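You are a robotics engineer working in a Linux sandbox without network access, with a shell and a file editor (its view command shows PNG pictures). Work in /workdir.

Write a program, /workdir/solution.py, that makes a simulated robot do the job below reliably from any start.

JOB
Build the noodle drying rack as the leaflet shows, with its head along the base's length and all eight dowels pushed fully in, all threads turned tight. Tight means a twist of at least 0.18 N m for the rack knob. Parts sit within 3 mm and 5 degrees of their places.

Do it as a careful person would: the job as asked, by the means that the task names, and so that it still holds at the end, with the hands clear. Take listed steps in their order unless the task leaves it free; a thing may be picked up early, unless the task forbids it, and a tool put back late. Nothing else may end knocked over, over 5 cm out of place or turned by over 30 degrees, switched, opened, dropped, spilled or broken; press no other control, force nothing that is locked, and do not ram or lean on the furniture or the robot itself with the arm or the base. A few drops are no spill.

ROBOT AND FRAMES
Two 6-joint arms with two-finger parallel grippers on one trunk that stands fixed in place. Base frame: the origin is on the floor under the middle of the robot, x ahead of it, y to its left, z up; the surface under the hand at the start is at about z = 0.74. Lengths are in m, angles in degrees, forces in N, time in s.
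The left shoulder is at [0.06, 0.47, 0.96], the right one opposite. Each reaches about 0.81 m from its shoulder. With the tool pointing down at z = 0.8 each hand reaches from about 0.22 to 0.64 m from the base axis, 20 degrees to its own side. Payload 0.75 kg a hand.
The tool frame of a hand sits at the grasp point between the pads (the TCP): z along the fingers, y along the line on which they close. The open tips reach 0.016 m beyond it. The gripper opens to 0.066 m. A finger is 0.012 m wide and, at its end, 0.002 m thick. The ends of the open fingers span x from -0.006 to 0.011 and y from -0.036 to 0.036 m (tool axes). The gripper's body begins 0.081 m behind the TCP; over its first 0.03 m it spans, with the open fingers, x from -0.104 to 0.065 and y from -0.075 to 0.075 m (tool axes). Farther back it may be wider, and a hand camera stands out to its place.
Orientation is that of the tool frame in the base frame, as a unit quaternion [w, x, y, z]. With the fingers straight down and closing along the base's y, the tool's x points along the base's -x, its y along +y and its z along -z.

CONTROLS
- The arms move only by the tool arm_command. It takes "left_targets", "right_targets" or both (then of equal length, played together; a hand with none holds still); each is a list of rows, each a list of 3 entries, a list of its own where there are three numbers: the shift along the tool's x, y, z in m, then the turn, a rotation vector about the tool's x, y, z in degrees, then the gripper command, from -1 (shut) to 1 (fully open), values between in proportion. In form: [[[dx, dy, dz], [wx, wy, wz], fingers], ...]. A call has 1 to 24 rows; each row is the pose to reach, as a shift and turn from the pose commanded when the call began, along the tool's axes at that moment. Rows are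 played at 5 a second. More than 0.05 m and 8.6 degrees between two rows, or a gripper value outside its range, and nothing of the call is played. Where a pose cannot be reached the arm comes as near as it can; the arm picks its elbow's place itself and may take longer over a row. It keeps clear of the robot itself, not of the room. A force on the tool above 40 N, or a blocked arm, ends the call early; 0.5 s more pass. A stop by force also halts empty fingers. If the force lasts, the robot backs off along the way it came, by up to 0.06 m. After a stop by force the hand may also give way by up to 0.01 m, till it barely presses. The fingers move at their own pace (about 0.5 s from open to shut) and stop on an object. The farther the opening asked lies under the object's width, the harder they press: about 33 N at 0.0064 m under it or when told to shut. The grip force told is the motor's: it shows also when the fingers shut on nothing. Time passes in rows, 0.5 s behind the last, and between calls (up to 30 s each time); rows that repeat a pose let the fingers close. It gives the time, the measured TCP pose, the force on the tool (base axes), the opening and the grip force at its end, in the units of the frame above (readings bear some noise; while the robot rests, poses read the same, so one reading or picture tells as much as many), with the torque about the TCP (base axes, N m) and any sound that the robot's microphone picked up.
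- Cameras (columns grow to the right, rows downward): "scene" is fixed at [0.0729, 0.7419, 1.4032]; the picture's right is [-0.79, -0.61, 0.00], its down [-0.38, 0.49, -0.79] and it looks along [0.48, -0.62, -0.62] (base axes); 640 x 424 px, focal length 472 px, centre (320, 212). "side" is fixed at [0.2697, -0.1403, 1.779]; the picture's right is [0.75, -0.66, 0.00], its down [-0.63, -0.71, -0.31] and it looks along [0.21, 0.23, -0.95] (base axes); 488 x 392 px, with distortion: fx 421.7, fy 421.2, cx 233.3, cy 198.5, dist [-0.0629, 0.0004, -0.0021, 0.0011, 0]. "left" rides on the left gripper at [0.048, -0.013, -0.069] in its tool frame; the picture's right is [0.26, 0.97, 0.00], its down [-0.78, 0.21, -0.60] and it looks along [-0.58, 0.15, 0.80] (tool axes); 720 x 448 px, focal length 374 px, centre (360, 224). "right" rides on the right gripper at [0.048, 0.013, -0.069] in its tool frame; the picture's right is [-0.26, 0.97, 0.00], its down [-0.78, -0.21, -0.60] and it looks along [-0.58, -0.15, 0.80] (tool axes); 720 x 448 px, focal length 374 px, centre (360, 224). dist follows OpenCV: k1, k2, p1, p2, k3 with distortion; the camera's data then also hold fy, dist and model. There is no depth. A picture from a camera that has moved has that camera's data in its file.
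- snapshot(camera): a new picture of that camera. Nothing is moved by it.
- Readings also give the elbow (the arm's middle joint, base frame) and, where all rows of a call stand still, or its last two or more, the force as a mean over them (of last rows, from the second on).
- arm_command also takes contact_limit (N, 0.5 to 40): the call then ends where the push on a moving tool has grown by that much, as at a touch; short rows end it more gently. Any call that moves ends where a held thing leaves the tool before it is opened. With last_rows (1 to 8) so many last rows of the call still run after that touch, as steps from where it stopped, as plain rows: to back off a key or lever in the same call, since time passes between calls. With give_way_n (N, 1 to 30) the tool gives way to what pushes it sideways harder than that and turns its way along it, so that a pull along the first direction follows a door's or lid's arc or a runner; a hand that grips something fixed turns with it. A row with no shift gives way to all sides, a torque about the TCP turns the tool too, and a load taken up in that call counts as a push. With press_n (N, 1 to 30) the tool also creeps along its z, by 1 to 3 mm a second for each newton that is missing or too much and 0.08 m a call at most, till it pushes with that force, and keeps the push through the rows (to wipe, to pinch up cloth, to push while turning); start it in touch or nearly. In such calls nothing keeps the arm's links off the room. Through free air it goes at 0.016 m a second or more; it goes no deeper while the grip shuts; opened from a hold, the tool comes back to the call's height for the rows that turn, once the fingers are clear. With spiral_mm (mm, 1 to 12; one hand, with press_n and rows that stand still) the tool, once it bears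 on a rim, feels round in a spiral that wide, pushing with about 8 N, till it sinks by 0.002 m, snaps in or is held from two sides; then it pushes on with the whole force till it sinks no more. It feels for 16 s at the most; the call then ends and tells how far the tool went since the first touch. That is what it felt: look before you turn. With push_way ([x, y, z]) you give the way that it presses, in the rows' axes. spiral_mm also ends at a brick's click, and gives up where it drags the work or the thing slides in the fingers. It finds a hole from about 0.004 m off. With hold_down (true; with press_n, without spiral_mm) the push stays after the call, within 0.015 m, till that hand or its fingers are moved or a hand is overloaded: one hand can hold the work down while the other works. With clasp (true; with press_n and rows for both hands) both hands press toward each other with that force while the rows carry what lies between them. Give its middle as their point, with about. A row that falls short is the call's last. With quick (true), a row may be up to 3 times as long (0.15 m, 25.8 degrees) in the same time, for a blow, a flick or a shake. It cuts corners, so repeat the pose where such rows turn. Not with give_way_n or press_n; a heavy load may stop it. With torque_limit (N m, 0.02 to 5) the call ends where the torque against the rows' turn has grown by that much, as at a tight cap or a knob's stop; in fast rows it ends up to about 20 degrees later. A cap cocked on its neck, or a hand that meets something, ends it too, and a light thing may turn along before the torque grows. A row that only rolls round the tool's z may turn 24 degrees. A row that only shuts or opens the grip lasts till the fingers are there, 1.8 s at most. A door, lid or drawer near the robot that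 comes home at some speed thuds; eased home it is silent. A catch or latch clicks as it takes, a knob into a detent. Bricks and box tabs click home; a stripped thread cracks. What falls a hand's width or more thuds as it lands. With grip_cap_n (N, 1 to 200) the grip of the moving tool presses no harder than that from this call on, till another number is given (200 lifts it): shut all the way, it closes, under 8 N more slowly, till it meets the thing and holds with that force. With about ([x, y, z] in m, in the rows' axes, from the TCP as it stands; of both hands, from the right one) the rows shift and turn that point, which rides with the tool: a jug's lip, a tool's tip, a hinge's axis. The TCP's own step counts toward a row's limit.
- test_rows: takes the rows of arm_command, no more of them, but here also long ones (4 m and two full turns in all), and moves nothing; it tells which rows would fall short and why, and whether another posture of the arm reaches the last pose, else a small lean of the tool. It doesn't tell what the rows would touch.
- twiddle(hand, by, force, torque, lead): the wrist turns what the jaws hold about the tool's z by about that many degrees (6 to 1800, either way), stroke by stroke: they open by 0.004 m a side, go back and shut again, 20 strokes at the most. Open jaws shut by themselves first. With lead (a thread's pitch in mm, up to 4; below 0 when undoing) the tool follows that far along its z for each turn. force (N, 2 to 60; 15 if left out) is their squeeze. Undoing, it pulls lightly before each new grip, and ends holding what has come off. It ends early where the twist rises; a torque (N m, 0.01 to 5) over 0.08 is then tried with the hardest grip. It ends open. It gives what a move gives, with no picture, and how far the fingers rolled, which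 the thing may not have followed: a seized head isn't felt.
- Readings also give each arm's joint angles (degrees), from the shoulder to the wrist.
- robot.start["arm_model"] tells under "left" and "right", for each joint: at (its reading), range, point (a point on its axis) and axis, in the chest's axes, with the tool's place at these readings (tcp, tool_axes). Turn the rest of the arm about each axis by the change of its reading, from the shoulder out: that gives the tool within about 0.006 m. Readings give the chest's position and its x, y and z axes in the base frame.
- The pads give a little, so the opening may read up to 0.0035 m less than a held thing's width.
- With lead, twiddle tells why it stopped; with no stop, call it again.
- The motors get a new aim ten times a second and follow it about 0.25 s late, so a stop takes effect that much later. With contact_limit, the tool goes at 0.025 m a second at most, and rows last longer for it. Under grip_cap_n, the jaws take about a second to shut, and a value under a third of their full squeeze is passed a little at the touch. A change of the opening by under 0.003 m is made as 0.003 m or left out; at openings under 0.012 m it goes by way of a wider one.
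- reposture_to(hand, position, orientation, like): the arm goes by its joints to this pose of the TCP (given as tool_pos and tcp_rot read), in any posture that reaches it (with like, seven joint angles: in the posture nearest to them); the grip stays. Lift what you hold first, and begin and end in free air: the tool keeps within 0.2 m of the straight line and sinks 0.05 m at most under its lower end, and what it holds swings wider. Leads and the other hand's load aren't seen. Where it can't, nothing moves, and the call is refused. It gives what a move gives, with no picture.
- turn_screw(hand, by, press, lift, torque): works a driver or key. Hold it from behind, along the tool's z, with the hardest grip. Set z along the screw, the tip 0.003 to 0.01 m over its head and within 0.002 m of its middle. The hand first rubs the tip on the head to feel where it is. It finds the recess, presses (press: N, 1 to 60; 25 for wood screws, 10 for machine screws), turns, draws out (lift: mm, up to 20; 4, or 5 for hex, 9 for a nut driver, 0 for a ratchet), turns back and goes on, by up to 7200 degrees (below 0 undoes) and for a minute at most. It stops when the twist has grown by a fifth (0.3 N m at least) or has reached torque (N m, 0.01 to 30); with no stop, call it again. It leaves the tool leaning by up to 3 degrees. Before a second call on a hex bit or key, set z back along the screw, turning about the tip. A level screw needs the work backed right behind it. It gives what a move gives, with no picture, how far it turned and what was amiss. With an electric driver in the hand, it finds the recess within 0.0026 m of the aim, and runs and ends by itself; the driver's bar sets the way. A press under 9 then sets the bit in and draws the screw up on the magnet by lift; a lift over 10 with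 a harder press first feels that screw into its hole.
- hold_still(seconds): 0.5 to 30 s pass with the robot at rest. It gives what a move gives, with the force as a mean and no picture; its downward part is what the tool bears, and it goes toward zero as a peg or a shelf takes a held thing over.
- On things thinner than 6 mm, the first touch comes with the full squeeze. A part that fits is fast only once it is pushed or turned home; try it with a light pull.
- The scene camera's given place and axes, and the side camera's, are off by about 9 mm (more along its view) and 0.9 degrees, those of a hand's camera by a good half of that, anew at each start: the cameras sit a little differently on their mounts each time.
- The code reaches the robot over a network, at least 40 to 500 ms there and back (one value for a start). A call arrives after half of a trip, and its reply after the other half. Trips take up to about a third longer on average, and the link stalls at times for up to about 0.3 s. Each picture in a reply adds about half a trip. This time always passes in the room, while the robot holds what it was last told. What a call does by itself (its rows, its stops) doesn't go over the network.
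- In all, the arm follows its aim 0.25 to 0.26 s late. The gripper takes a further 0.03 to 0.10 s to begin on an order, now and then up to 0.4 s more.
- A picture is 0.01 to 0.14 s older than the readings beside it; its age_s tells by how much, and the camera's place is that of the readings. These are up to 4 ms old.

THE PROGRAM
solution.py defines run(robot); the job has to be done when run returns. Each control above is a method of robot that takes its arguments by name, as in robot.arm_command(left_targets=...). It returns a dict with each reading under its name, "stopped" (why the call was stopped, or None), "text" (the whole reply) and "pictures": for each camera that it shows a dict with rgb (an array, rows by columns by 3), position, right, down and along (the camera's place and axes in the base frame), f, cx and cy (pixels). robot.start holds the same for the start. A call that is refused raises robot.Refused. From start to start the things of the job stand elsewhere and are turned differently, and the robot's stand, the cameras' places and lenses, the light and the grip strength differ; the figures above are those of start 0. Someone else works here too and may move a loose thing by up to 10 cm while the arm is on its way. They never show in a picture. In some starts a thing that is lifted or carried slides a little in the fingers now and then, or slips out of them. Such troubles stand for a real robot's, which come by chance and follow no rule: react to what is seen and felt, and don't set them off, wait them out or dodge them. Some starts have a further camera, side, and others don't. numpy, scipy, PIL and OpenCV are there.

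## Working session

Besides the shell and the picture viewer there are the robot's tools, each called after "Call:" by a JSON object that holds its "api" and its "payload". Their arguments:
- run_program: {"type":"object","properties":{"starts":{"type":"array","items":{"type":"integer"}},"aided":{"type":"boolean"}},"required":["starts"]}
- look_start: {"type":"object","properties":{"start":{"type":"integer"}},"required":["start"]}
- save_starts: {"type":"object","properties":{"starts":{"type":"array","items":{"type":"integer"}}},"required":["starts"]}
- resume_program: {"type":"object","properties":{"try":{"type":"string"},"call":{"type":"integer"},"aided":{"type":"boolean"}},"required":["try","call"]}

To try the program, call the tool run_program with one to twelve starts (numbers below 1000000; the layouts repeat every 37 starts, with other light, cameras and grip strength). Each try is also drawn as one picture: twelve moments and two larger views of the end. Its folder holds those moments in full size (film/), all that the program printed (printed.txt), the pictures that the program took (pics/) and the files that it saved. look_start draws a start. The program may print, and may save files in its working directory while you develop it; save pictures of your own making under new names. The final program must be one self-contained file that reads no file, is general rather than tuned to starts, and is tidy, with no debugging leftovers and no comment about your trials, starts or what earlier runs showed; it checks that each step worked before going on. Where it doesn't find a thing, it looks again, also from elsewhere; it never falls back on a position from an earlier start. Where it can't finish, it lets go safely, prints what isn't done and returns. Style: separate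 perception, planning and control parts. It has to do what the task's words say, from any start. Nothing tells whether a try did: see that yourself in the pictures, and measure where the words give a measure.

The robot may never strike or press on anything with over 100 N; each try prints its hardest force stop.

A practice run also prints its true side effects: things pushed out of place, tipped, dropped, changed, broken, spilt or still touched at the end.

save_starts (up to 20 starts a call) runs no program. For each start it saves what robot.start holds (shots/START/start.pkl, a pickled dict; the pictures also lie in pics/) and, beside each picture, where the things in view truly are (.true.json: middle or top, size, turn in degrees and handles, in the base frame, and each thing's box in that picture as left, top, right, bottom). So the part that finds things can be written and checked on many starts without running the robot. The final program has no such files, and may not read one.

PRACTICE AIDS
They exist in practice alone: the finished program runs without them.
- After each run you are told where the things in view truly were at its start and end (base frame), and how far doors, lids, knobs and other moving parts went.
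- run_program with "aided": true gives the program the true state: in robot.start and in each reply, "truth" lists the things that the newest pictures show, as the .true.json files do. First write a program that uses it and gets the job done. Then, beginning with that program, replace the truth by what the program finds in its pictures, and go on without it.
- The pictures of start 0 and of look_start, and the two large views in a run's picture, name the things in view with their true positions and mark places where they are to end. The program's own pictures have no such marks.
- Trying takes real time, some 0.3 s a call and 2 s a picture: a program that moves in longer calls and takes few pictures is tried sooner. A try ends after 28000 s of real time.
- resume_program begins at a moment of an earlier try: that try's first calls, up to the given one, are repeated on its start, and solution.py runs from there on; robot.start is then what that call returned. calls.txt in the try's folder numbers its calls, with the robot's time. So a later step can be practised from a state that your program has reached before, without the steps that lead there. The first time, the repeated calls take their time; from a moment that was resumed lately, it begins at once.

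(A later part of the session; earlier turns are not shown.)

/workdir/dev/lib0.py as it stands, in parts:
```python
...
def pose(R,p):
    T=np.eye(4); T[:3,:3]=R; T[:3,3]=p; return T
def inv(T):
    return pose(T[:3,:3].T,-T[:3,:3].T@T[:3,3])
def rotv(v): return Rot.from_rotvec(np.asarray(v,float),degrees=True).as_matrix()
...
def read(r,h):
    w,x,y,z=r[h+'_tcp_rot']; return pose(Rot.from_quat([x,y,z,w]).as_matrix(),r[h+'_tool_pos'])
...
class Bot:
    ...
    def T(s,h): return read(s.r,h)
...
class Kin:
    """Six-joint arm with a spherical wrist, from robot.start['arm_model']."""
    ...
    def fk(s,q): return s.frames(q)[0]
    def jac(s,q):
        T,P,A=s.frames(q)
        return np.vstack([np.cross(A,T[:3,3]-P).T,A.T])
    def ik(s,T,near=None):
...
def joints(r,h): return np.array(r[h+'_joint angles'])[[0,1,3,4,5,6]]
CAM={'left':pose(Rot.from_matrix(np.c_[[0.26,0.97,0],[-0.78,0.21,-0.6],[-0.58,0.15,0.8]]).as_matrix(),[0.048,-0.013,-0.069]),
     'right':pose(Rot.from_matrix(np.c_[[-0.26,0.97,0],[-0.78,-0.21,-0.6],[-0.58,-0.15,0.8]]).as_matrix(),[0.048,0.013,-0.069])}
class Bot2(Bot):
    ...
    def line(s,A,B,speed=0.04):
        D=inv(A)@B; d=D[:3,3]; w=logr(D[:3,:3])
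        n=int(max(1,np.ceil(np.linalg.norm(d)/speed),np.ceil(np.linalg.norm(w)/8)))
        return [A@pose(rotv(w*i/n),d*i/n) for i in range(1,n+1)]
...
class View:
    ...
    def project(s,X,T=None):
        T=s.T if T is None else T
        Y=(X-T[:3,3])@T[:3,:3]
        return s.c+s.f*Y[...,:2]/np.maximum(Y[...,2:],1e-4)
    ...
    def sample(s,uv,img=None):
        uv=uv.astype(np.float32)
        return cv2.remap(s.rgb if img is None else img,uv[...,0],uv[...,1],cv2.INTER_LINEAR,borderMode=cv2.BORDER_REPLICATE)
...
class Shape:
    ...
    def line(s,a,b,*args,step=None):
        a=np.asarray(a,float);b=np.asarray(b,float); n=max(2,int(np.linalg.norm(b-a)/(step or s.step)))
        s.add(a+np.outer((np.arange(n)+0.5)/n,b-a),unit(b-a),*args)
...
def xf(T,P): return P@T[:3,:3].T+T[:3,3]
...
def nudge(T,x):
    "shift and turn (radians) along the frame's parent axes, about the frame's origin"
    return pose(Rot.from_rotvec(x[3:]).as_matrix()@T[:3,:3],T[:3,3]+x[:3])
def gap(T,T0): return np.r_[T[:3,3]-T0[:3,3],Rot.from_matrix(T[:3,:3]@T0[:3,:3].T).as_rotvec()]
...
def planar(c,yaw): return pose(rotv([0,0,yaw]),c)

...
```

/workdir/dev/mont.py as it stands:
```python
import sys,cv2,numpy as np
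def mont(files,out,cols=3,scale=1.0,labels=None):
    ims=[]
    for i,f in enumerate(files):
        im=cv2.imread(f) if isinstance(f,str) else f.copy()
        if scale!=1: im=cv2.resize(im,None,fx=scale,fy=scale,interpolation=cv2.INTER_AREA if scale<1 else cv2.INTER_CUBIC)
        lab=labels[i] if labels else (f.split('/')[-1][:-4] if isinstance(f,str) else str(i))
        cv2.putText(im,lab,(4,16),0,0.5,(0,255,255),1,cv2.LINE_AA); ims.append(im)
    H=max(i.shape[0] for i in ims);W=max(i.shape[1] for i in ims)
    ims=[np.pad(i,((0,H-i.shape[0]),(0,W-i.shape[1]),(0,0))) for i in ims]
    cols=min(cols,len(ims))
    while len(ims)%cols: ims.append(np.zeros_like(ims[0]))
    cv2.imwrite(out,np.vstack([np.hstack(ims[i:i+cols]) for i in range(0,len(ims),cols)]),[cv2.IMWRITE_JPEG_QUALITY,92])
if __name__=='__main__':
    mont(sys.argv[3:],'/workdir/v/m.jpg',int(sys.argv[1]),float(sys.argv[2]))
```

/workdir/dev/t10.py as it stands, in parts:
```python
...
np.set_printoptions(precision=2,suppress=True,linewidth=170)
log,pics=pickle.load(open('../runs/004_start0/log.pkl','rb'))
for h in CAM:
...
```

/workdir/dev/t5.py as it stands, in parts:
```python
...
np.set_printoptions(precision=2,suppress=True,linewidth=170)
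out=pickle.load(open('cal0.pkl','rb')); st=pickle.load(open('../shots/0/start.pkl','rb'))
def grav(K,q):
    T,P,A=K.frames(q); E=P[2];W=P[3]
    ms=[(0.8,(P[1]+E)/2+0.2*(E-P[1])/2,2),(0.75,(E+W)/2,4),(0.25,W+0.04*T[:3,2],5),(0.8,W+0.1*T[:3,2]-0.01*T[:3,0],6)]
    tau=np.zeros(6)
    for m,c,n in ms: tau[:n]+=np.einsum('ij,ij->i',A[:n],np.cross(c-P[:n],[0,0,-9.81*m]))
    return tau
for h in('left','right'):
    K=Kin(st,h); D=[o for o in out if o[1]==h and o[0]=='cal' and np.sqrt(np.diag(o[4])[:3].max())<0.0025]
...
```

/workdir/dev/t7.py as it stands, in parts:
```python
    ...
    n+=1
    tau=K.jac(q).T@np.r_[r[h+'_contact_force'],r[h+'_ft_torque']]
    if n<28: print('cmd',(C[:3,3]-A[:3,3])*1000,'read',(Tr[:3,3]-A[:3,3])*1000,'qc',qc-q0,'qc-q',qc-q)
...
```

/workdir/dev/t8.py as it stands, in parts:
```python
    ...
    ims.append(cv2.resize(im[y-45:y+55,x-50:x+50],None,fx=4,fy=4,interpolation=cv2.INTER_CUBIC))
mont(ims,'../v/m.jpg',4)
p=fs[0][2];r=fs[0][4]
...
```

```bash
cd /workdir/dev; cat > t11.py <<'E'
from lib0 import *
exec(open('t5.py').read().split("for h in('left','right')")[0].split("st=pickle")[0].split("out=")[0])
np.set_printoptions(precision=2,suppress=True,linewidth=170)
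st=pickle.load(open('../shots/0/start.pkl','rb'))
log,pics=pickle.load(open('../runs/004_start0/log.pkl','rb'))
src=open('t5.py').read(); exec(src[src.index('def grav'):src.index("for h in('left'")])
for h in CAM:
    K=Kin(st,h); rows=[]; qp=joints(st,h); allr=[]
    for nm,k,r in log:
        if 'cmd' not in r or r['cmd'][0]!=h: continue
        q=K.ik(read(r,h),joints(r,h)); qc=K.ik(r['cmd'][1],q); d=qc-qp; qp=qc
        J=K.jac(q); allr.append(np.r_[qc-q,J[:3].T@r[h+'_contact_force'],J[3:].T@r[h+'_ft_torque'],grav(K,q)])
        if np.abs(d).max()>5: rows.append(np.r_[qc-q,d,grav(K,q)])
    A=np.array(rows); B=np.array(allr)
    for j in range(6):
        k=np.abs(A[:,6+j])>3; s=np.sign(A[k,6+j]); X=np.c_[np.ones(k.sum()),s,A[k,12+j],s*np.abs(A[k,12+j])]
        x=np.linalg.lstsq(X,A[k,j])[0]; x2=np.linalg.lstsq(X[:,:2],A[k,j])[0]
        y=np.linalg.lstsq(np.c_[np.ones(len(B)),B[:,j],B[:,18+j]],B[:,6+j])[0]; y2=np.linalg.lstsq(np.c_[np.ones(len(B)),B[:,j]],B[:,12+j])[0]
        print(h,j,'bias,delta',x2,'rms %.2f'%(X[:,:2]@x2-A[k,j]).std(),'with grav',x,'rms %.2f'%(X@x-A[k,j]).std(),'| JF~',y,'rms %.2f'%(np.c_[np.ones(len(B)),B[:,j],B[:,18+j]]@y-B[:,6+j]).std(),'JT~',y2)
E
python3 t11.py
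```

```text
left 0 bias,delta [0.02 0.14] rms 0.12 with grav [0.02 0.14 0.   0.  ] rms 0.12 | JF~ [-0.12 -1.04  0.  ] rms 0.71 JT~ [-0.01 -0.05]
left 1 bias,delta [-0.69  0.9 ] rms 0.37 with grav [ 1.14  1.2  -0.22 -0.01] rms 0.18 | JF~ [-1.14  0.24  0.24] rms 1.24 JT~ [-0.04 -0.09]
left 2 bias,delta [0.11 0.46] rms 0.31 with grav [-2.15  0.48  0.56 -0.  ] rms 0.29 | JF~ [ 1.3  -5.6  -0.24] rms 1.75 JT~ [-0.01  0.35]
left 3 bias,delta [0.29 0.22] rms 0.30 with grav [0.29 0.14 0.07 0.33] rms 0.29 | JF~ [ 0.   -0.04 -0.19] rms 0.23 JT~ [ 0.04 -0.12]
left 4 bias,delta [-0.13  0.27] rms 0.21 with grav [-0.13  0.25 -0.33 -0.12] rms 0.21 | JF~ [ 0.37  2.58 -3.36] rms 1.76 JT~ [-0.02 -0.61]
left 5 bias,delta [-0.09  0.32] rms 0.24 with grav [-0.11  0.39  0.69 -4.33] rms 0.23 | JF~ [-0.  0.  0.] rms 0.00 JT~ [-0.   -0.02]
right 0 bias,delta [0.06 0.19] rms 0.28 with grav [0.06 0.19 0.   0.  ] rms 0.28 | JF~ [ 0.07 -0.14  0.  ] rms 0.71 JT~ [0.   0.02]
right 1 bias,delta [-0.42  1.19] rms 0.52 with grav [ 1.32  1.55 -0.19 -0.02] rms 0.43 | JF~ [0.49 0.42 0.02] rms 1.21 JT~ [-0.02 -0.06]
right 2 bias,delta [-0.03  0.43] rms 0.76 with grav [-1.5   2.68  0.34 -0.52] rms 0.74 | JF~ [ 0.88 -3.52 -0.27] rms 2.13 JT~ [0.01 0.19]
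right 3 bias,delta [-0.25  0.18] rms 0.45 with grav [-0.24  0.17  0.14  0.14] rms 0.45 | JF~ [-0.06 -0.12  0.05] rms 0.15 JT~ [-0.01 -0.05]
right 4 bias,delta [-0.08  0.27] rms 0.45 with grav [ 0.02  0.07 -0.38  0.75] rms 0.43 | JF~ [-0.25  2.37  0.11] rms 1.99 JT~ [-0.   -0.39]
right 5 bias,delta [0.12 0.21] rms 0.36 with grav [ 0.15  0.39 -3.85 -4.5 ] rms 0.33 | JF~ [-0. -0.  0.] rms 0.00 JT~ [ 0.   -0.02]
```

```bash
cd /workdir/dev; cat > t12.py <<'E'
from lib0 import *
from mont import mont
from scipy.optimize import least_squares
np.set_printoptions(precision=2,suppress=True,linewidth=170)
out=pickle.load(open('cal0.pkl','rb')); st=pickle.load(open('../shots/0/start.pkl','rb'))
NOM={'left':pose(rotv([-31.161,-23.981,72.430]),[.0479,-.0127,-.0693]),'right':pose(rotv([-25.673,-33.408,100.795]),[.0479,.0127,-.0693])}
FX={'left':[-7.33,0.1,6.11,-0.32,-0.33,-0.5],'right':[-3.63,-1.38,6.05,-0.12,-0.35,-0.17]}
K={h:Kin(st,h) for h in NOM}
def tru(h,x,Tcam,qn):
    b=View(st['pictures'][h]).T[:3,3]-(read(st,h)@NOM[h])[:3,3] if h not in B0 else B0[h]; B0[h]=b
    Tr=Tcam@inv(NOM[h]); Tr[:3,3]-=b; q=K[h].ik(Tr,qn)
    T=K[h].fk(q+x[:6]); T[:3,3]+=x[12:15]/1000
    return T@nudge(NOM[h],np.r_[x[6:9]/1000,np.radians(x[9:12])])
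B0={}
D=[o for o in out if o[0]=='cal']
def res(x,raw=False):
    R=[]
    for _,h,T0,T1,C,r in D:
        Tm=tru(h,x[:15] if h=='left' else x[15:30],T0,joints(r,h)); B=planar([.478,.086,.757],0)
        e=gap(T1,B@pose(rotv([0,0,x[32]]),[x[30]/1000,x[31]/1000,0])@inv(B)@Tm)
        R.append(e*[1000,1000,1000,57.3,57.3,57.3] if raw else np.linalg.solve(np.linalg.cholesky(C+np.diag([.0004**2]*3+[.0015**2]*3)),e))
    if raw: return np.array(R)
    for h,y in(('left',x[:15]),('right',x[15:30])): R+=[y[:6]/3,(y[6:12]-FX[h])/[.5,.5,.5,.15,.15,.15],y[12:]/1.5]
    return np.concatenate(R+[x[30:]/5])
s=least_squares(res,np.zeros(33),loss='soft_l1'); s=least_squares(res,s.x,loss='cauchy',f_scale=2); x=s.x
print(x[:15],x[15:30],x[30:],B0,sep='\n'); R=res(x,True); print(np.median(np.abs(R[:22]),0),np.median(np.abs(R[22:]),0))
pickle.dump(x,open('x0.pkl','wb'))
log,pics=pickle.load(open('../runs/003_start0/log.pkl','rb')); log,pics2=pickle.load(open('../runs/004_start0/log.pkl','rb'))
VV={}
for i,(t,h,p,_,r) in enumerate(pics+pics2):
    if h in NOM:
        v=View(p); v.T=tru(h,x[:15] if h=='left' else x[15:30],v.T,joints(r,h)); VV[t if i<len(pics) else i-len(pics)]=v
pickle.dump(VV,open('vv.pkl','wb'))
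E
python3 t12.py; cat > t13.py <<'E'
from lib0 import *
from mont import mont
VV=pickle.load(open('vv.pkl','rb'))
def rectify(v,T,o,ex,ey,w,h,px=5):
    U,V=np.meshgrid((np.arange(w*px)+.5)/px-w/2,(np.arange(h*px)+.5)/px-h/2)
    X=np.array(o)+U[...,None]*np.array(ex)/1000+V[...,None]*np.array(ey)/1000
    im=np.clip(v.sample(v.project(xf(T,X)))*1.3,0,255).astype(np.uint8)[:,:,::-1].copy()
    for u in range(-(w//20)*10,w//2,10):
        x=int((u+w/2)*px); cv2.line(im,(x,0),(x,12),(255,255,0)); cv2.putText(im,str(u),(x+2,24),0,.35,(255,255,0))
    for u in range(-(h//20)*10,h//2,10):
        x=int((u+h/2)*px); cv2.line(im,(0,x),(12,x),(255,255,0)); cv2.putText(im,str(u),(14,x+4),0,.35,(255,255,0))
    return im
Tp=planar([.399,.37,.755],0)
R=[rectify(VV['post2'],Tp,[0,0,z],[0,1,0],[1,0,0],260,50) for z in(.015,.009,0)]+[rectify(VV[43],Tp,[0,0,z],[0,1,0],[1,0,0],260,50) for z in(.015,.011)]
R=[rectify(VV['post2'],Tp,[0,0,z],[0,1,0],[1,0,0],260,50) for z in(.015,.009,0)]+[rectify(VV[k],Tp,[0,0,z],[0,1,0],[1,0,0],260,50) for k,z in((43,.015),(43,.011),('post',.015))]
mont(R,'../v/m.jpg',1)
E
python3 t13.py
```

```text
[ 0.64  0.18 -0.18 -3.36 -0.35 -0.64 -7.58 -0.09  5.66 -0.29 -0.24 -0.48 -0.03 -1.73  0.06]
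[ 1.55  0.33 -0.48 -2.99 -2.42 -3.06 -3.86 -1.35  5.91 -0.22 -0.38 -0.18 -0.29  1.12 -0.33]
[-4.17 -3.97 -0.61]
{'left': array([0., 0., 0.]), 'right': array([ 0., -0., -0.])}
[0.34 0.19 0.27 0.05 0.07 0.06] [0.48 0.32 0.18 0.07 0.08 0.05]
```

View /workdir/v/m.jpg

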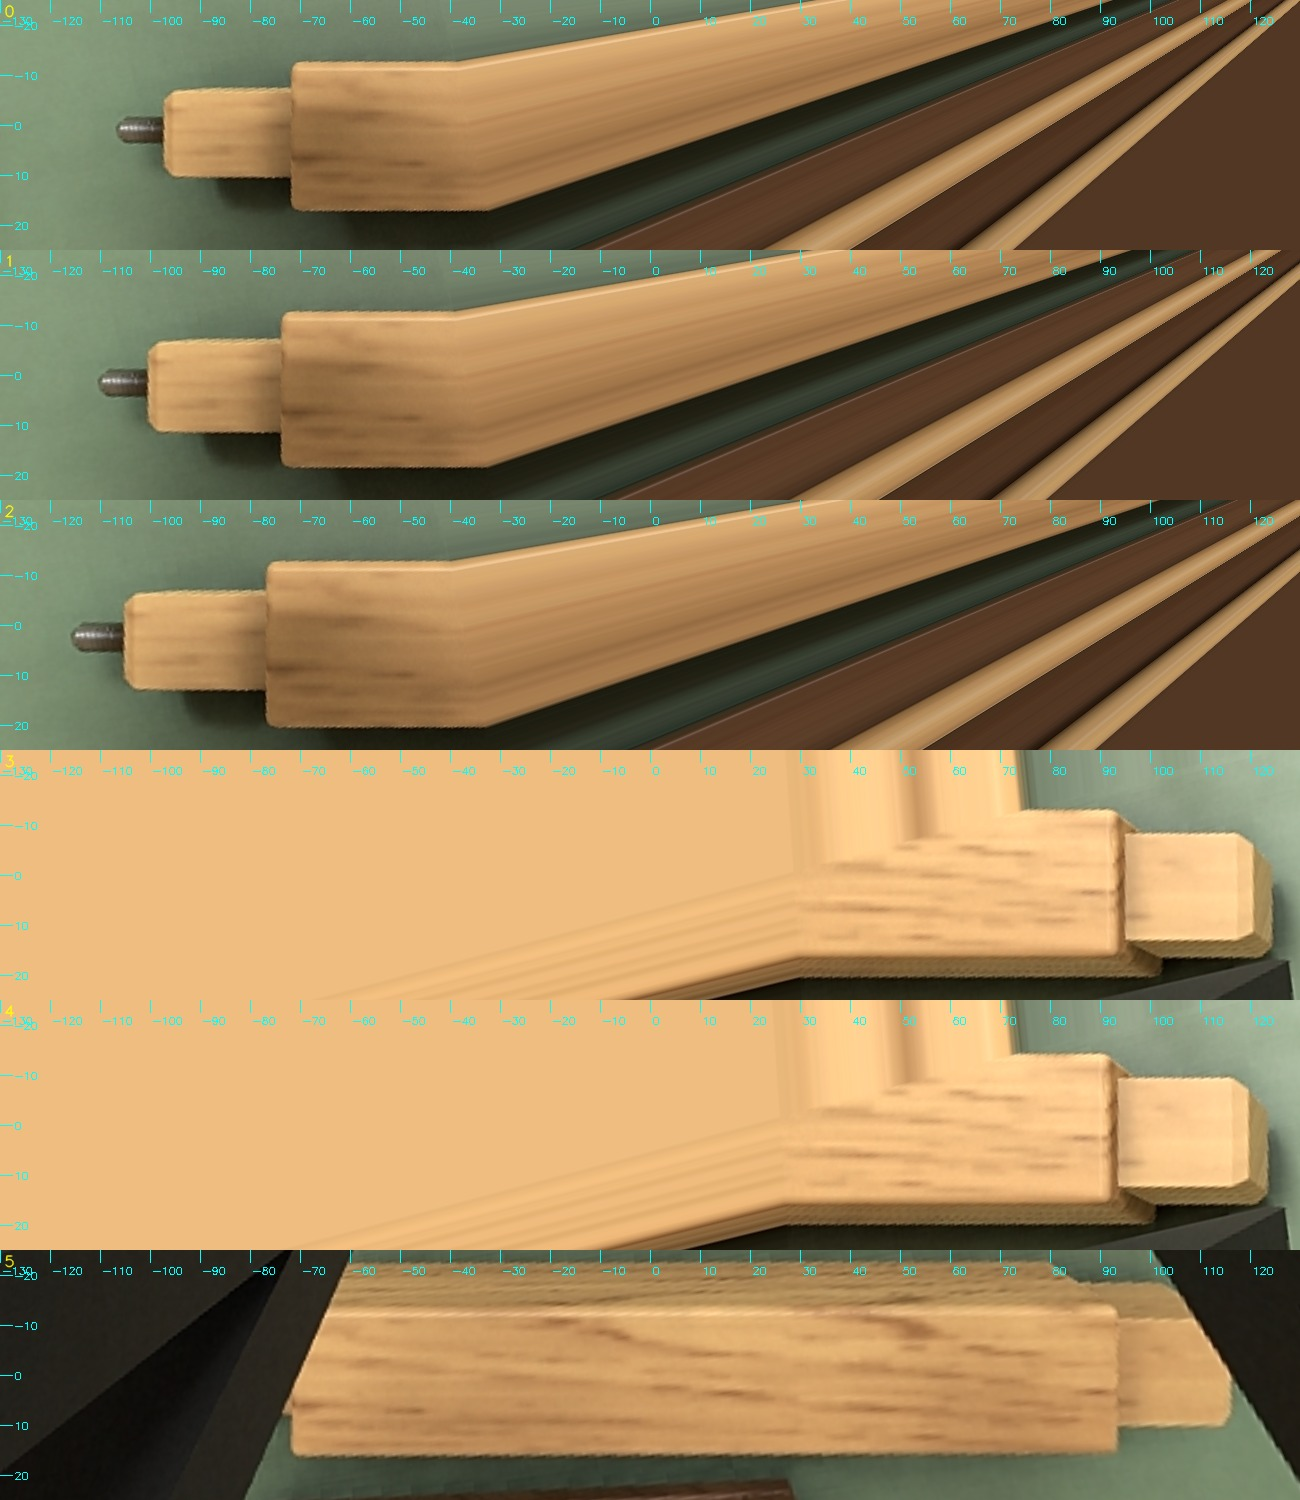

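```bash
cd /workdir/dev; sed -i '/^Tp=/,$d' t13.py; cat >> t13.py <<'E'
Tr=planar([.513,.3465,.74],2); Tk=planar([.318,.095,.74],0)
R=[rectify(VV['post'],Tr,[0,0,z],[0,1,0],[1,0,0],180,170,3) for z in(.024,)]+[rectify(VV['post'],Tr,[-.076,0,.015],[0,1,0],[0,0,-1],180,50,3)]+[rectify(VV['base'],Tr,[0,-.06,.015],[1,0,0],[0,0,-1],180,80,3)]
for k in('post2','knob','base'):
    v=VV[k]; u=v.project(np.array([.318,.095,.753])).astype(int); x=max(0,u[0]-67);y=max(0,min(u[1]-55,338))
    R.append(cv2.resize((v.raw[y:y+110,x:x+135,::-1]/255.)**.7*255,None,fx=4,fy=4,interpolation=cv2.INTER_CUBIC).clip(0,255).astype(np.uint8))
mont(R,'../v/m.jpg',3)
E
python3 t13.py
```

```text
(no output)
```

View /workdir/v/m.jpg

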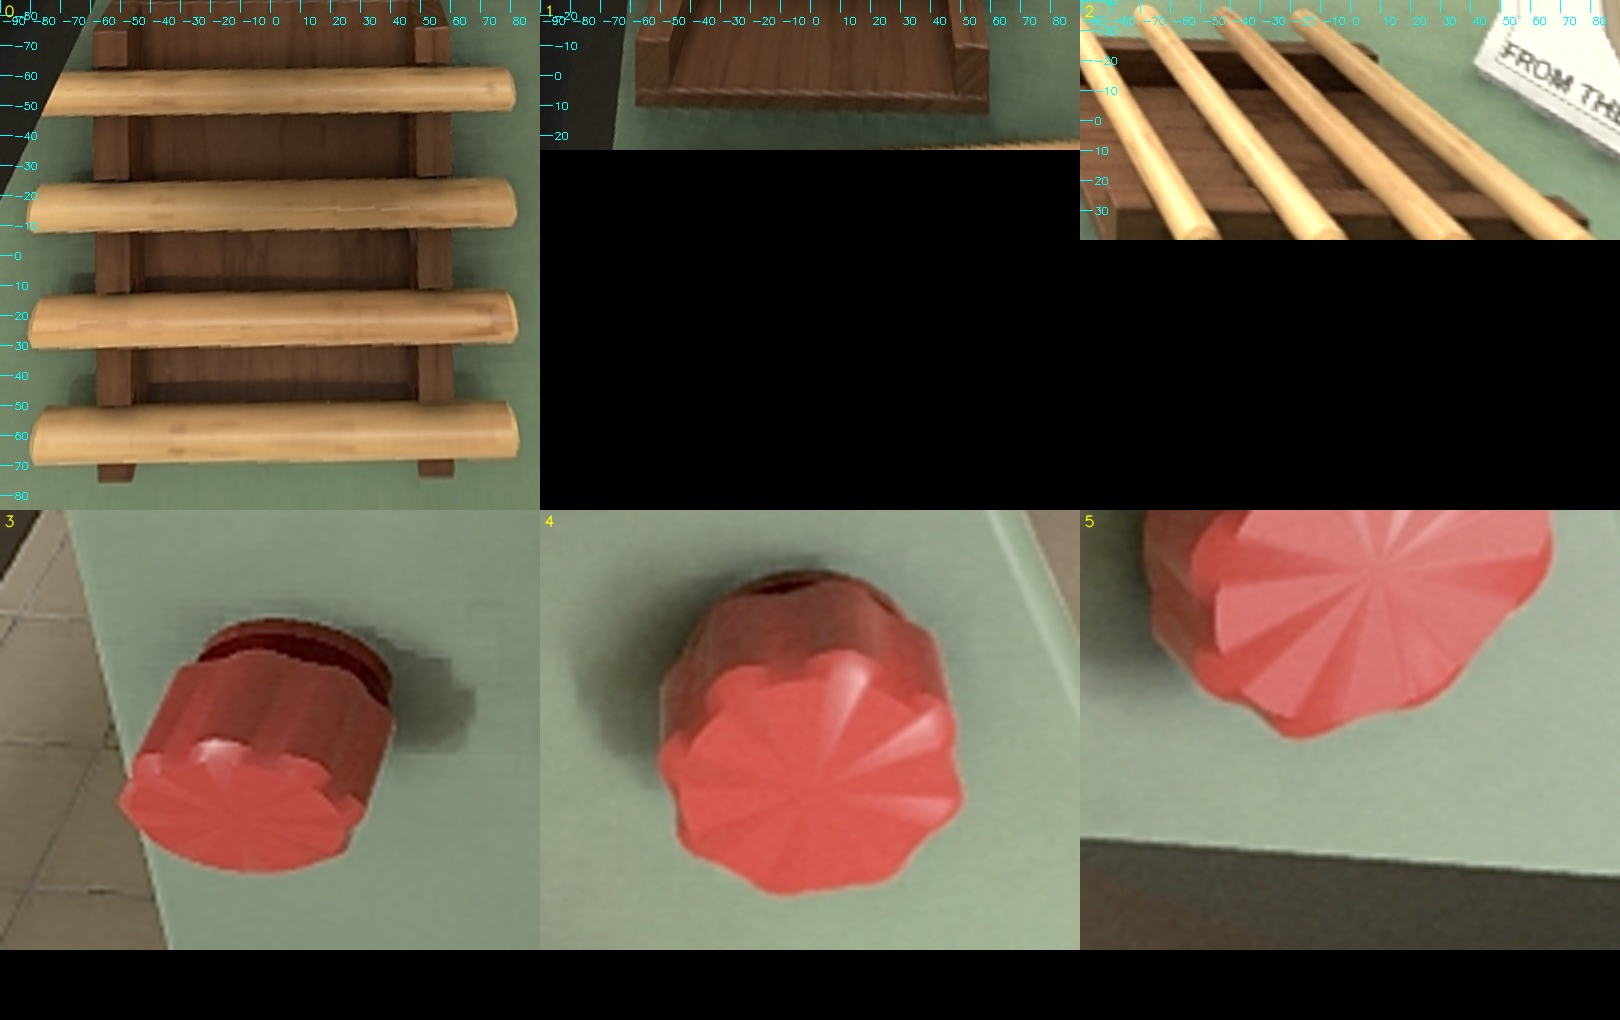

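```bash
cd /workdir/dev; mkdir -p src; cat > src/a_geometry.py <<'E'
"""Builds the noodle drying rack: post into base, head onto post, knob, eight dowels."""
import cv2
import numpy as np
from scipy.optimize import least_squares
from scipy.spatial.transform import Rotation

# ======================================================================== geometry

EX, EY, EZ = np.eye(3)
TABLE_Z = 0.74
SIDES = {'left': 1, 'right': -1}


class Trouble(Exception):
    """A step did not work out."""


def unit(v):
    v = np.asarray(v, float)
    return v / np.maximum(np.linalg.norm(v, axis=-1, keepdims=True), 1e-12)


def norm(v):
    return float(np.linalg.norm(v))


def wrap(angle, period=360.0):
    return (angle + period / 2) % period - period / 2


def rot(vector):
    """Rotation matrix of a rotation vector in degrees."""
    return Rotation.from_rotvec(np.asarray(vector, float), degrees=True).as_matrix()


def rotvec(matrix):
    return Rotation.from_matrix(matrix).as_rotvec(degrees=True)


def spin(axis, degrees):
    """Rotation matrix about a coordinate axis (0, 1 or 2)."""
    c, s = np.cos(np.radians(degrees)), np.sin(np.radians(degrees))
    i, j = (axis + 1) % 3, (axis + 2) % 3
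    R = np.eye(3)
    R[i, i], R[i, j], R[j, i], R[j, j] = c, -s, s, c
    return R


def pose(R=None, p=(0, 0, 0)):
    T = np.eye(4)
    if R is not None:
        T[:3, :3] = R
    T[:3, 3] = p
    return T


def inv(T):
    return pose(T[:3, :3].T, -T[:3, :3].T @ T[:3, 3])


def apply(T, points):
    return np.asarray(points, float) @ T[:3, :3].T + T[:3, 3]


def shifted(T, by):
    return pose(T[:3, :3], T[:3, 3] + by)


def nudged(T, x):
    """T shifted by x[:3] and turned about its origin by x[3:] (degrees), in its parent's axes."""
    return pose(rot(x[3:]) @ T[:3, :3], T[:3, 3] + x[:3])


def difference(T, T0):
    """The x for which nudged(T0, x) is T."""
    return np.r_[T[:3, 3] - T0[:3, 3], rotvec(T[:3, :3] @ T0[:3, :3].T)]


def flat(x, y, yaw, z=TABLE_Z):
    return pose(spin(2, yaw), (x, y, z))


def bearing(v):
    return float(np.degrees(np.arctan2(v[1], v[0])))


def yaw_of(T):
    return bearing(T[:3, 0])


def angle_between(a, b):
    return float(np.degrees(np.arccos(np.clip(unit(a) @ unit(b), -1, 1))))


def hand_axes(heading, tilt, lean=0.0):
    """Tool axes with the camera facing `heading`, the fingers raised by `tilt` from straight
    down toward that heading, and the whole leant about the level line of the heading."""
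    return spin(2, heading) @ spin(0, lean) @ spin(1, -tilt) @ np.diag([-1.0, 1.0, -1.0])


E
cat > src/d_kinematics.py <<'E'
# ======================================================================== planning: kinematics

class Kinematics:
    """A six-joint arm with a spherical wrist, measured from the robot's arm model."""
    USED = [0, 1, 3, 4, 5, 6]

    def __init__(self, start, side):
        model = start['arm_model'][side]
        chest = np.array(start['chest position'])
        points = np.array(model['point'])[self.USED] + chest
        upper = points[2] - points[1]
        self.shoulder = points[1]
        self.sense = np.sign(model['axis'][0][2])
        self.upper, self.fore = norm(upper), norm(points[4] - points[2])
        self.hand = norm(np.array(model['tcp']) + chest - points[4])
        ahead = spin(2, self.sense * model['at'][0]) @ EX
        self.crank = np.degrees(np.arctan2(upper @ ahead, upper[2])) - model['at'][1]
        self.limits = np.array(model['range'])[self.USED]
        self.limits[2, 0] = 17.0

    def chain(self, q):
        """The tool's pose, the elbow and the wrist."""
        waist = spin(2, self.sense * q[0])
        elbow = self.shoulder + self.upper * (waist @ spin(1, q[1] + self.crank))[:, 2]
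        R = waist @ spin(1, q[1] + q[2])
        wrist = elbow + self.fore * R[:, 2]
        R = R @ spin(2, self.sense * q[3]) @ spin(1, q[4]) @ spin(2, self.sense * q[5])
        return pose(R, wrist + self.hand * R[:, 2]), elbow, wrist

    def forward(self, q):
        return self.chain(q)[0]

    def inverse(self, T, near=None):
        """Joint angles for a tool pose, with the wrist as `near` has it; None if too far."""
        w = T[:3, 3] - self.hand * T[:3, 2] - self.shoulder
        c = (w @ w - self.upper ** 2 - self.fore ** 2) / (2 * self.upper * self.fore)
        if abs(c) > 1:
            return None
        bend = np.arccos(c)
        lift = np.arctan2(np.hypot(w[0], w[1]), w[2]) - np.arctan2(
            self.fore * np.sin(bend), self.upper + self.fore * c)
        q = np.array([self.sense * bearing(w), np.degrees(lift) - self.crank,
                      np.degrees(bend) + self.crank, 0, 0, 0])
        M = (spin(2, self.sense * q[0]) @ spin(1, q[1] + q[2])).T @ T[:3, :3]
        flip = -1 if near is not None and near[4] < 0 else 1
        q[3] = self.sense * bearing(flip * M[:2, 2])
        q[4] = flip * np.degrees(np.arccos(np.clip(M[2, 2], -1, 1)))
        q[5] = self.sense * bearing(flip * M[2, :2] * [-1, 1])
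        if near is not None:
            q[[3, 5]] = near[[3, 5]] + wrap(q[[3, 5]] - near[[3, 5]])
        return q

    def room(self, q):
        """Degrees left to the nearest joint limit or to a straight wrist."""
        if q is None:
            return -np.inf
        return float(min((q - self.limits[:, 0]).min(), (self.limits[:, 1] - q).min(), q[4] - 8))

    def overhang(self, q):
        """A measure of the weight that the shoulder bears."""
        T, elbow, wrist = self.chain(q)
        out = spin(2, self.sense * q[0]) @ EX
        return float((0.85 * elbow + 0.95 * wrist + 0.45 * T[:3, 3] - 2.25 * self.shoulder) @ out)


E
cat > src/f_control.py <<'E'
# ======================================================================== control

CAMERA_MOUNT = {'left': pose(rot([-31.161, -23.981, 72.430]), [0.0479, -0.0127, -0.0693]),
                'right': pose(rot([-25.673, -33.408, 100.795]), [0.0479, 0.0127, -0.0693])}
FULL_GAP = 0.066


class Link:
    """Passes calls to the robot and keeps its latest readings."""

    def __init__(self, robot):
        self.robot = robot
        self.readings = robot.start

    def call(self, name, **arguments):
        reply = getattr(self.robot, name)(**arguments)
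        if 'left_tool_pos' in reply:
            self.readings = reply
        return reply

    def picture(self, camera):
        return self.call('snapshot', camera=camera)['pictures'][camera]


class Arm:
    """One arm. Joint angles and poses are the calibrated ones unless they are called motor
    angles. Each joint has a dead band of friction, so the command leads it by that much."""
    DEAD_BAND = np.array([0.18, 1.0, 0.55, 0.18, 0.27, 0.27])
    SAG = 2.0

    def __init__(self, link, side):
        self.link, self.side, self.sign = link, side, SIDES[side]
        start = link.readings
        self.kin = Kinematics(start, side)
        self.offsets = np.zeros(6)
        self.mount = CAMERA_MOUNT[side]
        self.aim = self.motors()
        self.edges = np.array([-self.DEAD_BAND, self.DEAD_BAND])
        self.edges[:, 1] += 1.1
        self.opening = FULL_GAP
        self.camera_slip = start['pictures'][side]['position'] - (self.read_pose() @ self.mount)[:3, 3]

    def reading(self, name):
        return self.link.readings[f'{self.side}_{name}']

    def read_pose(self):
        w, x, y, z = self.reading('tcp_rot')
        return pose(Rotation.from_quat([x, y, z, w]).as_matrix(), self.reading('tool_pos'))

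    def motors(self, T=None):
        told = np.array(self.reading('joint angles'))[Kinematics.USED]
        q = self.kin.inverse(self.read_pose() if T is None else T, told)
        return told if q is None or abs(told[4]) < 3 else q

    def joints(self):
        return self.motors() + self.offsets

    def tool(self):
        return self.kin.forward(self.joints())

    def gap(self):
        return self.reading('finger_gap')

    def force(self):
        return np.array(self.reading('contact_force'))

    def solve(self, T, near=None):
        q = self.kin.inverse(T, self.joints() if near is None else near)
        if q is None or self.kin.room(q - self.offsets) < 1:
            raise Trouble(f'the {self.side} arm cannot reach a pose it needs')
        return q

    def lead(self, q, way):
        """How far the command must lie off the joints for them to move `way` (-1 to 1 each)."""
        lead = self.edges.mean(0) + way * (self.edges[1] - self.edges[0]) / 2
        lead[1] -= self.SAG * self.kin.overhang(q)
        return lead

    def rows(self, aims):
        """Rows of arm_command for motor aims."""
        origin = inv(self.kin.forward(self.aim))
        fingers = float(np.clip(2 * self.opening / FULL_GAP - 1, -1, 1))
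        steps = [origin @ self.kin.forward(a) for a in aims]
        return [[D[:3, 3].tolist(), rotvec(D[:3, :3]).tolist(), fingers] for D in steps]

    def spaced(self, aims):
        """The aims, with more between them where a row would be too long."""
        out, last = [], self.aim
        for aim in aims:
            d = difference(self.kin.forward(aim), self.kin.forward(last))
            n = int(max(norm(d[:3]) / 0.045, norm(d[3:]) / 7.8, np.abs(aim - last).max() / 12)) + 1
            out += [last + (aim - last) * (i + 1) / n for i in range(n)]
            last = aim
        return out

    def send(self, aims, **options):
        """Plays motor aims; returns the last reply."""
        aims = self.spaced(aims)
        for i in range(0, len(aims), 24):
            part = aims[i:i + 24]
            reply = self.link.call('arm_command', **{f'{self.side}_targets': self.rows(part)}, **options)
            self.aim = part[-1]
            if reply['stopped']:
                self.resync()
                break
        return reply

    def resync(self):
        """After the robot has changed its own aim, takes that to lie amid the dead band."""
        self.aim = self.motors() + self.lead(self.joints(), 0)

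    def plan_aims(self, path):
        last, way, aims = self.joints(), np.zeros(6), []
        for q in path:
            moved = np.abs(q - last) > 0.03
            way = np.where(moved, np.sign(q - last), way)
            last = np.where(moved, q, last)
            aims.append(q - self.offsets + self.lead(q, way))
        return aims, way

    def follow(self, path, learn=True, **options):
        """Follows joint angles, then eases the command so that the joints rest there."""
        before = self.joints()
        aims, way = self.plan_aims(path)
        goal = path[-1]
        ease = goal - self.offsets + self.lead(goal, 0.3 * way)
        reply = self.send(aims + [aims[-1]] * 3 + [ease], **options)
        if learn and not reply['stopped']:
            short = np.clip(goal - self.joints(), -1.5, 1.5)
            shared = np.where(np.abs(goal - before) > 3, 0.8, 0.3)
            for j in np.flatnonzero(way):
                side = int(way[j] > 0)
                self.edges[side, j] += 0.9 * short[j]
                self.edges[1 - side, j] += shared[j] * short[j]
            half = np.clip((self.edges[1] - self.edges[0]) / 2, 0.4 * self.DEAD_BAND, 2 * self.DEAD_BAND)
            self.edges = self.edges.mean(0) + np.array([-half, half])
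        return reply

    def straight(self, T, step=0.02, start=None):
        """Joint angles along the straight way to a pose."""
        q = self.joints() if start is None else start
        here = self.kin.forward(q)
        d = difference(T, here)
        n = int(max(norm(d[:3]) / step, norm(d[3:]) / min(6, 300 * step))) + 1
        path = []
        for i in range(n):
            q = self.solve(nudged(here, d * (i + 1) / n), q)
            path.append(q)
        return path

    def glide(self, T, step=0.02, **options):
        return self.follow(self.straight(T, step), **options)

    def settle(self, T, within=0.0006, point=(0, 0, 0), tries=4):
        """Small moves till a point of the hand lies where the pose puts it; returns the miss."""
        for attempt in range(tries + 1):
            now = self.tool()
            miss = norm(apply(now, point) - apply(T, point))
            if attempt == tries or (miss < within and norm(difference(T, now)[3:]) < 0.5):
                return miss
            self.follow([self.solve(T)])

    def set_opening(self, opening, rows=3, **options):
        self.opening = opening
        return self.send([self.aim] * rows, **options)


E
cat > devhead.py <<'E'
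import pickle
np.set_printoptions(precision=2,suppress=True,linewidth=200)
LOG=[]
_call=Link.call
def _logged(self,name,**a):
    r=_call(self,name,**a)
    LOG.append((name,a,{k:v for k,v in r.items() if k!='pictures'}))
    return r
Link.call=_logged
def truth(link,name):
    for _,_,r in LOG[::-1]+[(0,0,link.robot.start)]:
        if 'truth' in r:
            t=[x for x in r['truth'] if x['name']==name]
            if t: return t
def brief(r):
    keep=[l for l in r['text'].split('\n') if not any(l.startswith(k) for k in('t:','left_','right_','chest','left joints','right joints','truth'))]
    return f"t={r.get('t')} stopped={r['stopped']} "+' | '.join(keep)[:600]
E
cat > e3.py <<'E'
def run(robot):
    link=Link(robot); L,R=Arm(link,'left'),Arm(link,'right')
    x=pickle.load(open('/workdir/dev/x0.pkl','rb')); L.offsets=x[:6]; R.offsets=x[15:21]
    rng=np.random.default_rng(0)
    R.glide(pose(hand_axes(0,0),[.3,-.4,1.0]),0.04)
    for i in range(6):
        T=pose(hand_axes(rng.uniform(-90,0),rng.uniform(0,40)),[rng.uniform(.35,.5),rng.uniform(.05,.35),rng.uniform(.9,1.0)])
        L.glide(T,0.04); e=[difference(L.tool(),T)[:3]*1000]
        for k in range(3):
            L.follow([L.solve(T)]); e.append(difference(L.tool(),T)[:3]*1000)
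        link.call('hold_still',seconds=3); e.append(difference(L.tool(),T)[:3]*1000)
        T=shifted(T,[0,0,-.03]); L.glide(T,0.005); e.append(difference(L.tool(),T)[:3]*1000)
        print(*e,L.force(),L.edges.T.ravel())
    c=np.array([.482,.088,.774])
    T=pose(hand_axes(-73,12),c+[0,0,.03]); T=T@pose(None,[-.003,0,0])
    L.glide(shifted(T,[0,0,.06]),0.04); L.set_opening(0); L.glide(T); print(L.settle(T))
    T=shifted(T,[0,0,-.028]); L.glide(T,0.004,learn=False); print(difference(L.tool(),T)*1000,L.force())
    def rep(tag):
        link.picture('side'); b=truth(link,'rack base')[0]; print(tag,difference(L.tool(),T)[:3]*1000,difference(L.tool(),T)[3:],L.force(),L.reading('ft_torque'),L.gap(),L.reading('grip_force'),b['centre'],b['yaw'],b['tilt'])
    L.set_opening(0.02); rep('open')
    for i in range(3):
        T=shifted(T,[-.01,-.005,0]); L.glide(T,0.004,learn=False); rep('drag')
    for i in range(4):
        T=nudged(T,np.array([0,0,0,0,0,8])); L.glide(T,0.008,learn=False); rep('turn')
    L.set_opening(0); L.glide(shifted(T,[0,0,.06])); rep('out')
    pickle.dump(LOG,open('log.pkl','wb'))
E
cat src/a_geometry.py src/d_kinematics.py src/f_control.py devhead.py e3.py > ../solution.py
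```

```text
(no output)
```

Call:
{"api": "run_program", "payload": {"starts": [0], "aided": true}}

```text
start 0: the program crashed; ended at 31 s after 13 calls; force stops 0; side effects: none; picture: runs/005_start0/film.png
truly, at the start (base frame, m): rack base middle [0.478, 0.086, 0.757], turned -163.0 degrees; rack post middle [0.399, 0.37, 0.755], turned 90.0 degrees; rack head middle [0.366, -0.191, 0.755], turned 4.0 degrees; dowel middle [0.456, 0.342, 0.764], turned -88.0 degrees; dowel middle [0.494, 0.343, 0.764], turned -88.0 degrees; dowel middle [0.532, 0.345, 0.764], turned -88.0 degrees; dowel middle [0.57, 0.346, 0.764], turned -88.0 degrees; dowel middle [0.56, -0.248, 0.764], turned -60.0 degrees; dowel middle [0.594, -0.228, 0.764], turned -60.0 degrees; dowel middle [0.627, -0.209, 0.764], turned -60.0 degrees; dowel middle [0.66, -0.19, 0.764], turned -60.0 degrees; rack knob middle [0.314, 0.091, 0.753], turned 6.0 degrees; dowel rest middle [0.512, 0.344, 0.751], turned -88.0 degrees; dowel rest middle [0.61, -0.219, 0.751], turned -60.0 degrees
truly, at the end (base frame, m): rack base middle [0.478, 0.086, 0.757], turned -163.0 degrees; rack post middle [0.399, 0.37, 0.755], turned 90.0 degrees; rack head middle [0.366, -0.191, 0.755], turned 4.0 degrees; dowel middle [0.456, 0.342, 0.764], turned -88.0 degrees; dowel middle [0.494, 0.343, 0.764], turned -88.0 degrees; dowel middle [0.532, 0.345, 0.764], turned -88.0 degrees; dowel middle [0.57, 0.346, 0.764], turned -88.0 degrees; dowel middle [0.56, -0.248, 0.764], turned -60.0 degrees; dowel middle [0.594, -0.228, 0.764], turned -60.0 degrees; dowel middle [0.627, -0.209, 0.764], turned -60.0 degrees; dowel middle [0.66, -0.19, 0.764], turned -60.0 degrees; rack knob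 middle [0.314, 0.091, 0.753], turned 6.0 degrees; dowel rest middle [0.512, 0.344, 0.751], turned -88.0 degrees; leaflet middle [0.77, 0.232, 0.873], turned -84.0 degrees; dowel rest middle [0.61, -0.219, 0.751], turned -60.0 degrees
[1.1  1.43 0.51] [1.17 0.23 0.69] [-0.51  0.28 -0.41] [-0.34 -0.76 -0.7 ] [-0.63 -0.64 -0.71] [ 0.61  0.68 -1.27] [ 2.6 -3.6  1.8] [-0.05  0.2   0.07  1.96 -0.46  0.52  0.16  0.71 -0.28 -0.05 -0.56  0.23]
[-0.09 -2.53 -1.28] [-1.18  0.45 -0.22] [-0.6   0.04  0.48] [ 0.46  0.33 -0.06] [ 0.35  0.2  -0.24] [-0.96  0.5   0.29] [-2.1  2.3 -1.2] [-0.1   0.08 -0.05  2.06 -0.59  0.35 -0.07  0.08 -0.36 -0.04 -0.15  0.29]
Traceback (most recent call last):
  File "solution.py", line 357, in run
    L.glide(T,0.04); e=[difference(L.tool(),T)[:3]*1000]
    ~~~~~~~^^^^^^^^
  File "solution.py", line 317, in glide
    return self.follow(self.straight(T, step), **options)
                       ~~~~~~~~~~~~~^^^^^^^^^
  File "solution.py", line 312, in straight
    q = self.solve(nudged(here, d * (i + 1) / n), q)
  File "solution.py", line 235, in solve
    raise Trouble(f'the {self.side} arm cannot reach a pose it needs')
<run_path>.Trouble: the left arm cannot reach a pose it needs
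```

```bash
cd /workdir; cat $(ls -d runs/* | tail -1)/printed.txt
```

```text
[1.1  1.43 0.51] [1.17 0.23 0.69] [-0.51  0.28 -0.41] [-0.34 -0.76 -0.7 ] [-0.63 -0.64 -0.71] [ 0.61  0.68 -1.27] [ 2.6 -3.6  1.8] [-0.05  0.2   0.07  1.96 -0.46  0.52  0.16  0.71 -0.28 -0.05 -0.56  0.23]
[-0.09 -2.53 -1.28] [-1.18  0.45 -0.22] [-0.6   0.04  0.48] [ 0.46  0.33 -0.06] [ 0.35  0.2  -0.24] [-0.96  0.5   0.29] [-2.1  2.3 -1.2] [-0.1   0.08 -0.05  2.06 -0.59  0.35 -0.07  0.08 -0.36 -0.04 -0.15  0.29]
Traceback (most recent call last):
  File "solution.py", line 357, in run
    L.glide(T,0.04); e=[difference(L.tool(),T)[:3]*1000]
    ~~~~~~~^^^^^^^^
  File "solution.py", line 317, in glide
    return self.follow(self.straight(T, step), **options)
                       ~~~~~~~~~~~~~^^^^^^^^^
  File "solution.py", line 312, in straight
    q = self.solve(nudged(here, d * (i + 1) / n), q)
  File "solution.py", line 235, in solve
    raise Trouble(f'the {self.side} arm cannot reach a pose it needs')
<run_path>.Trouble: the left arm cannot reach a pose it needs
```

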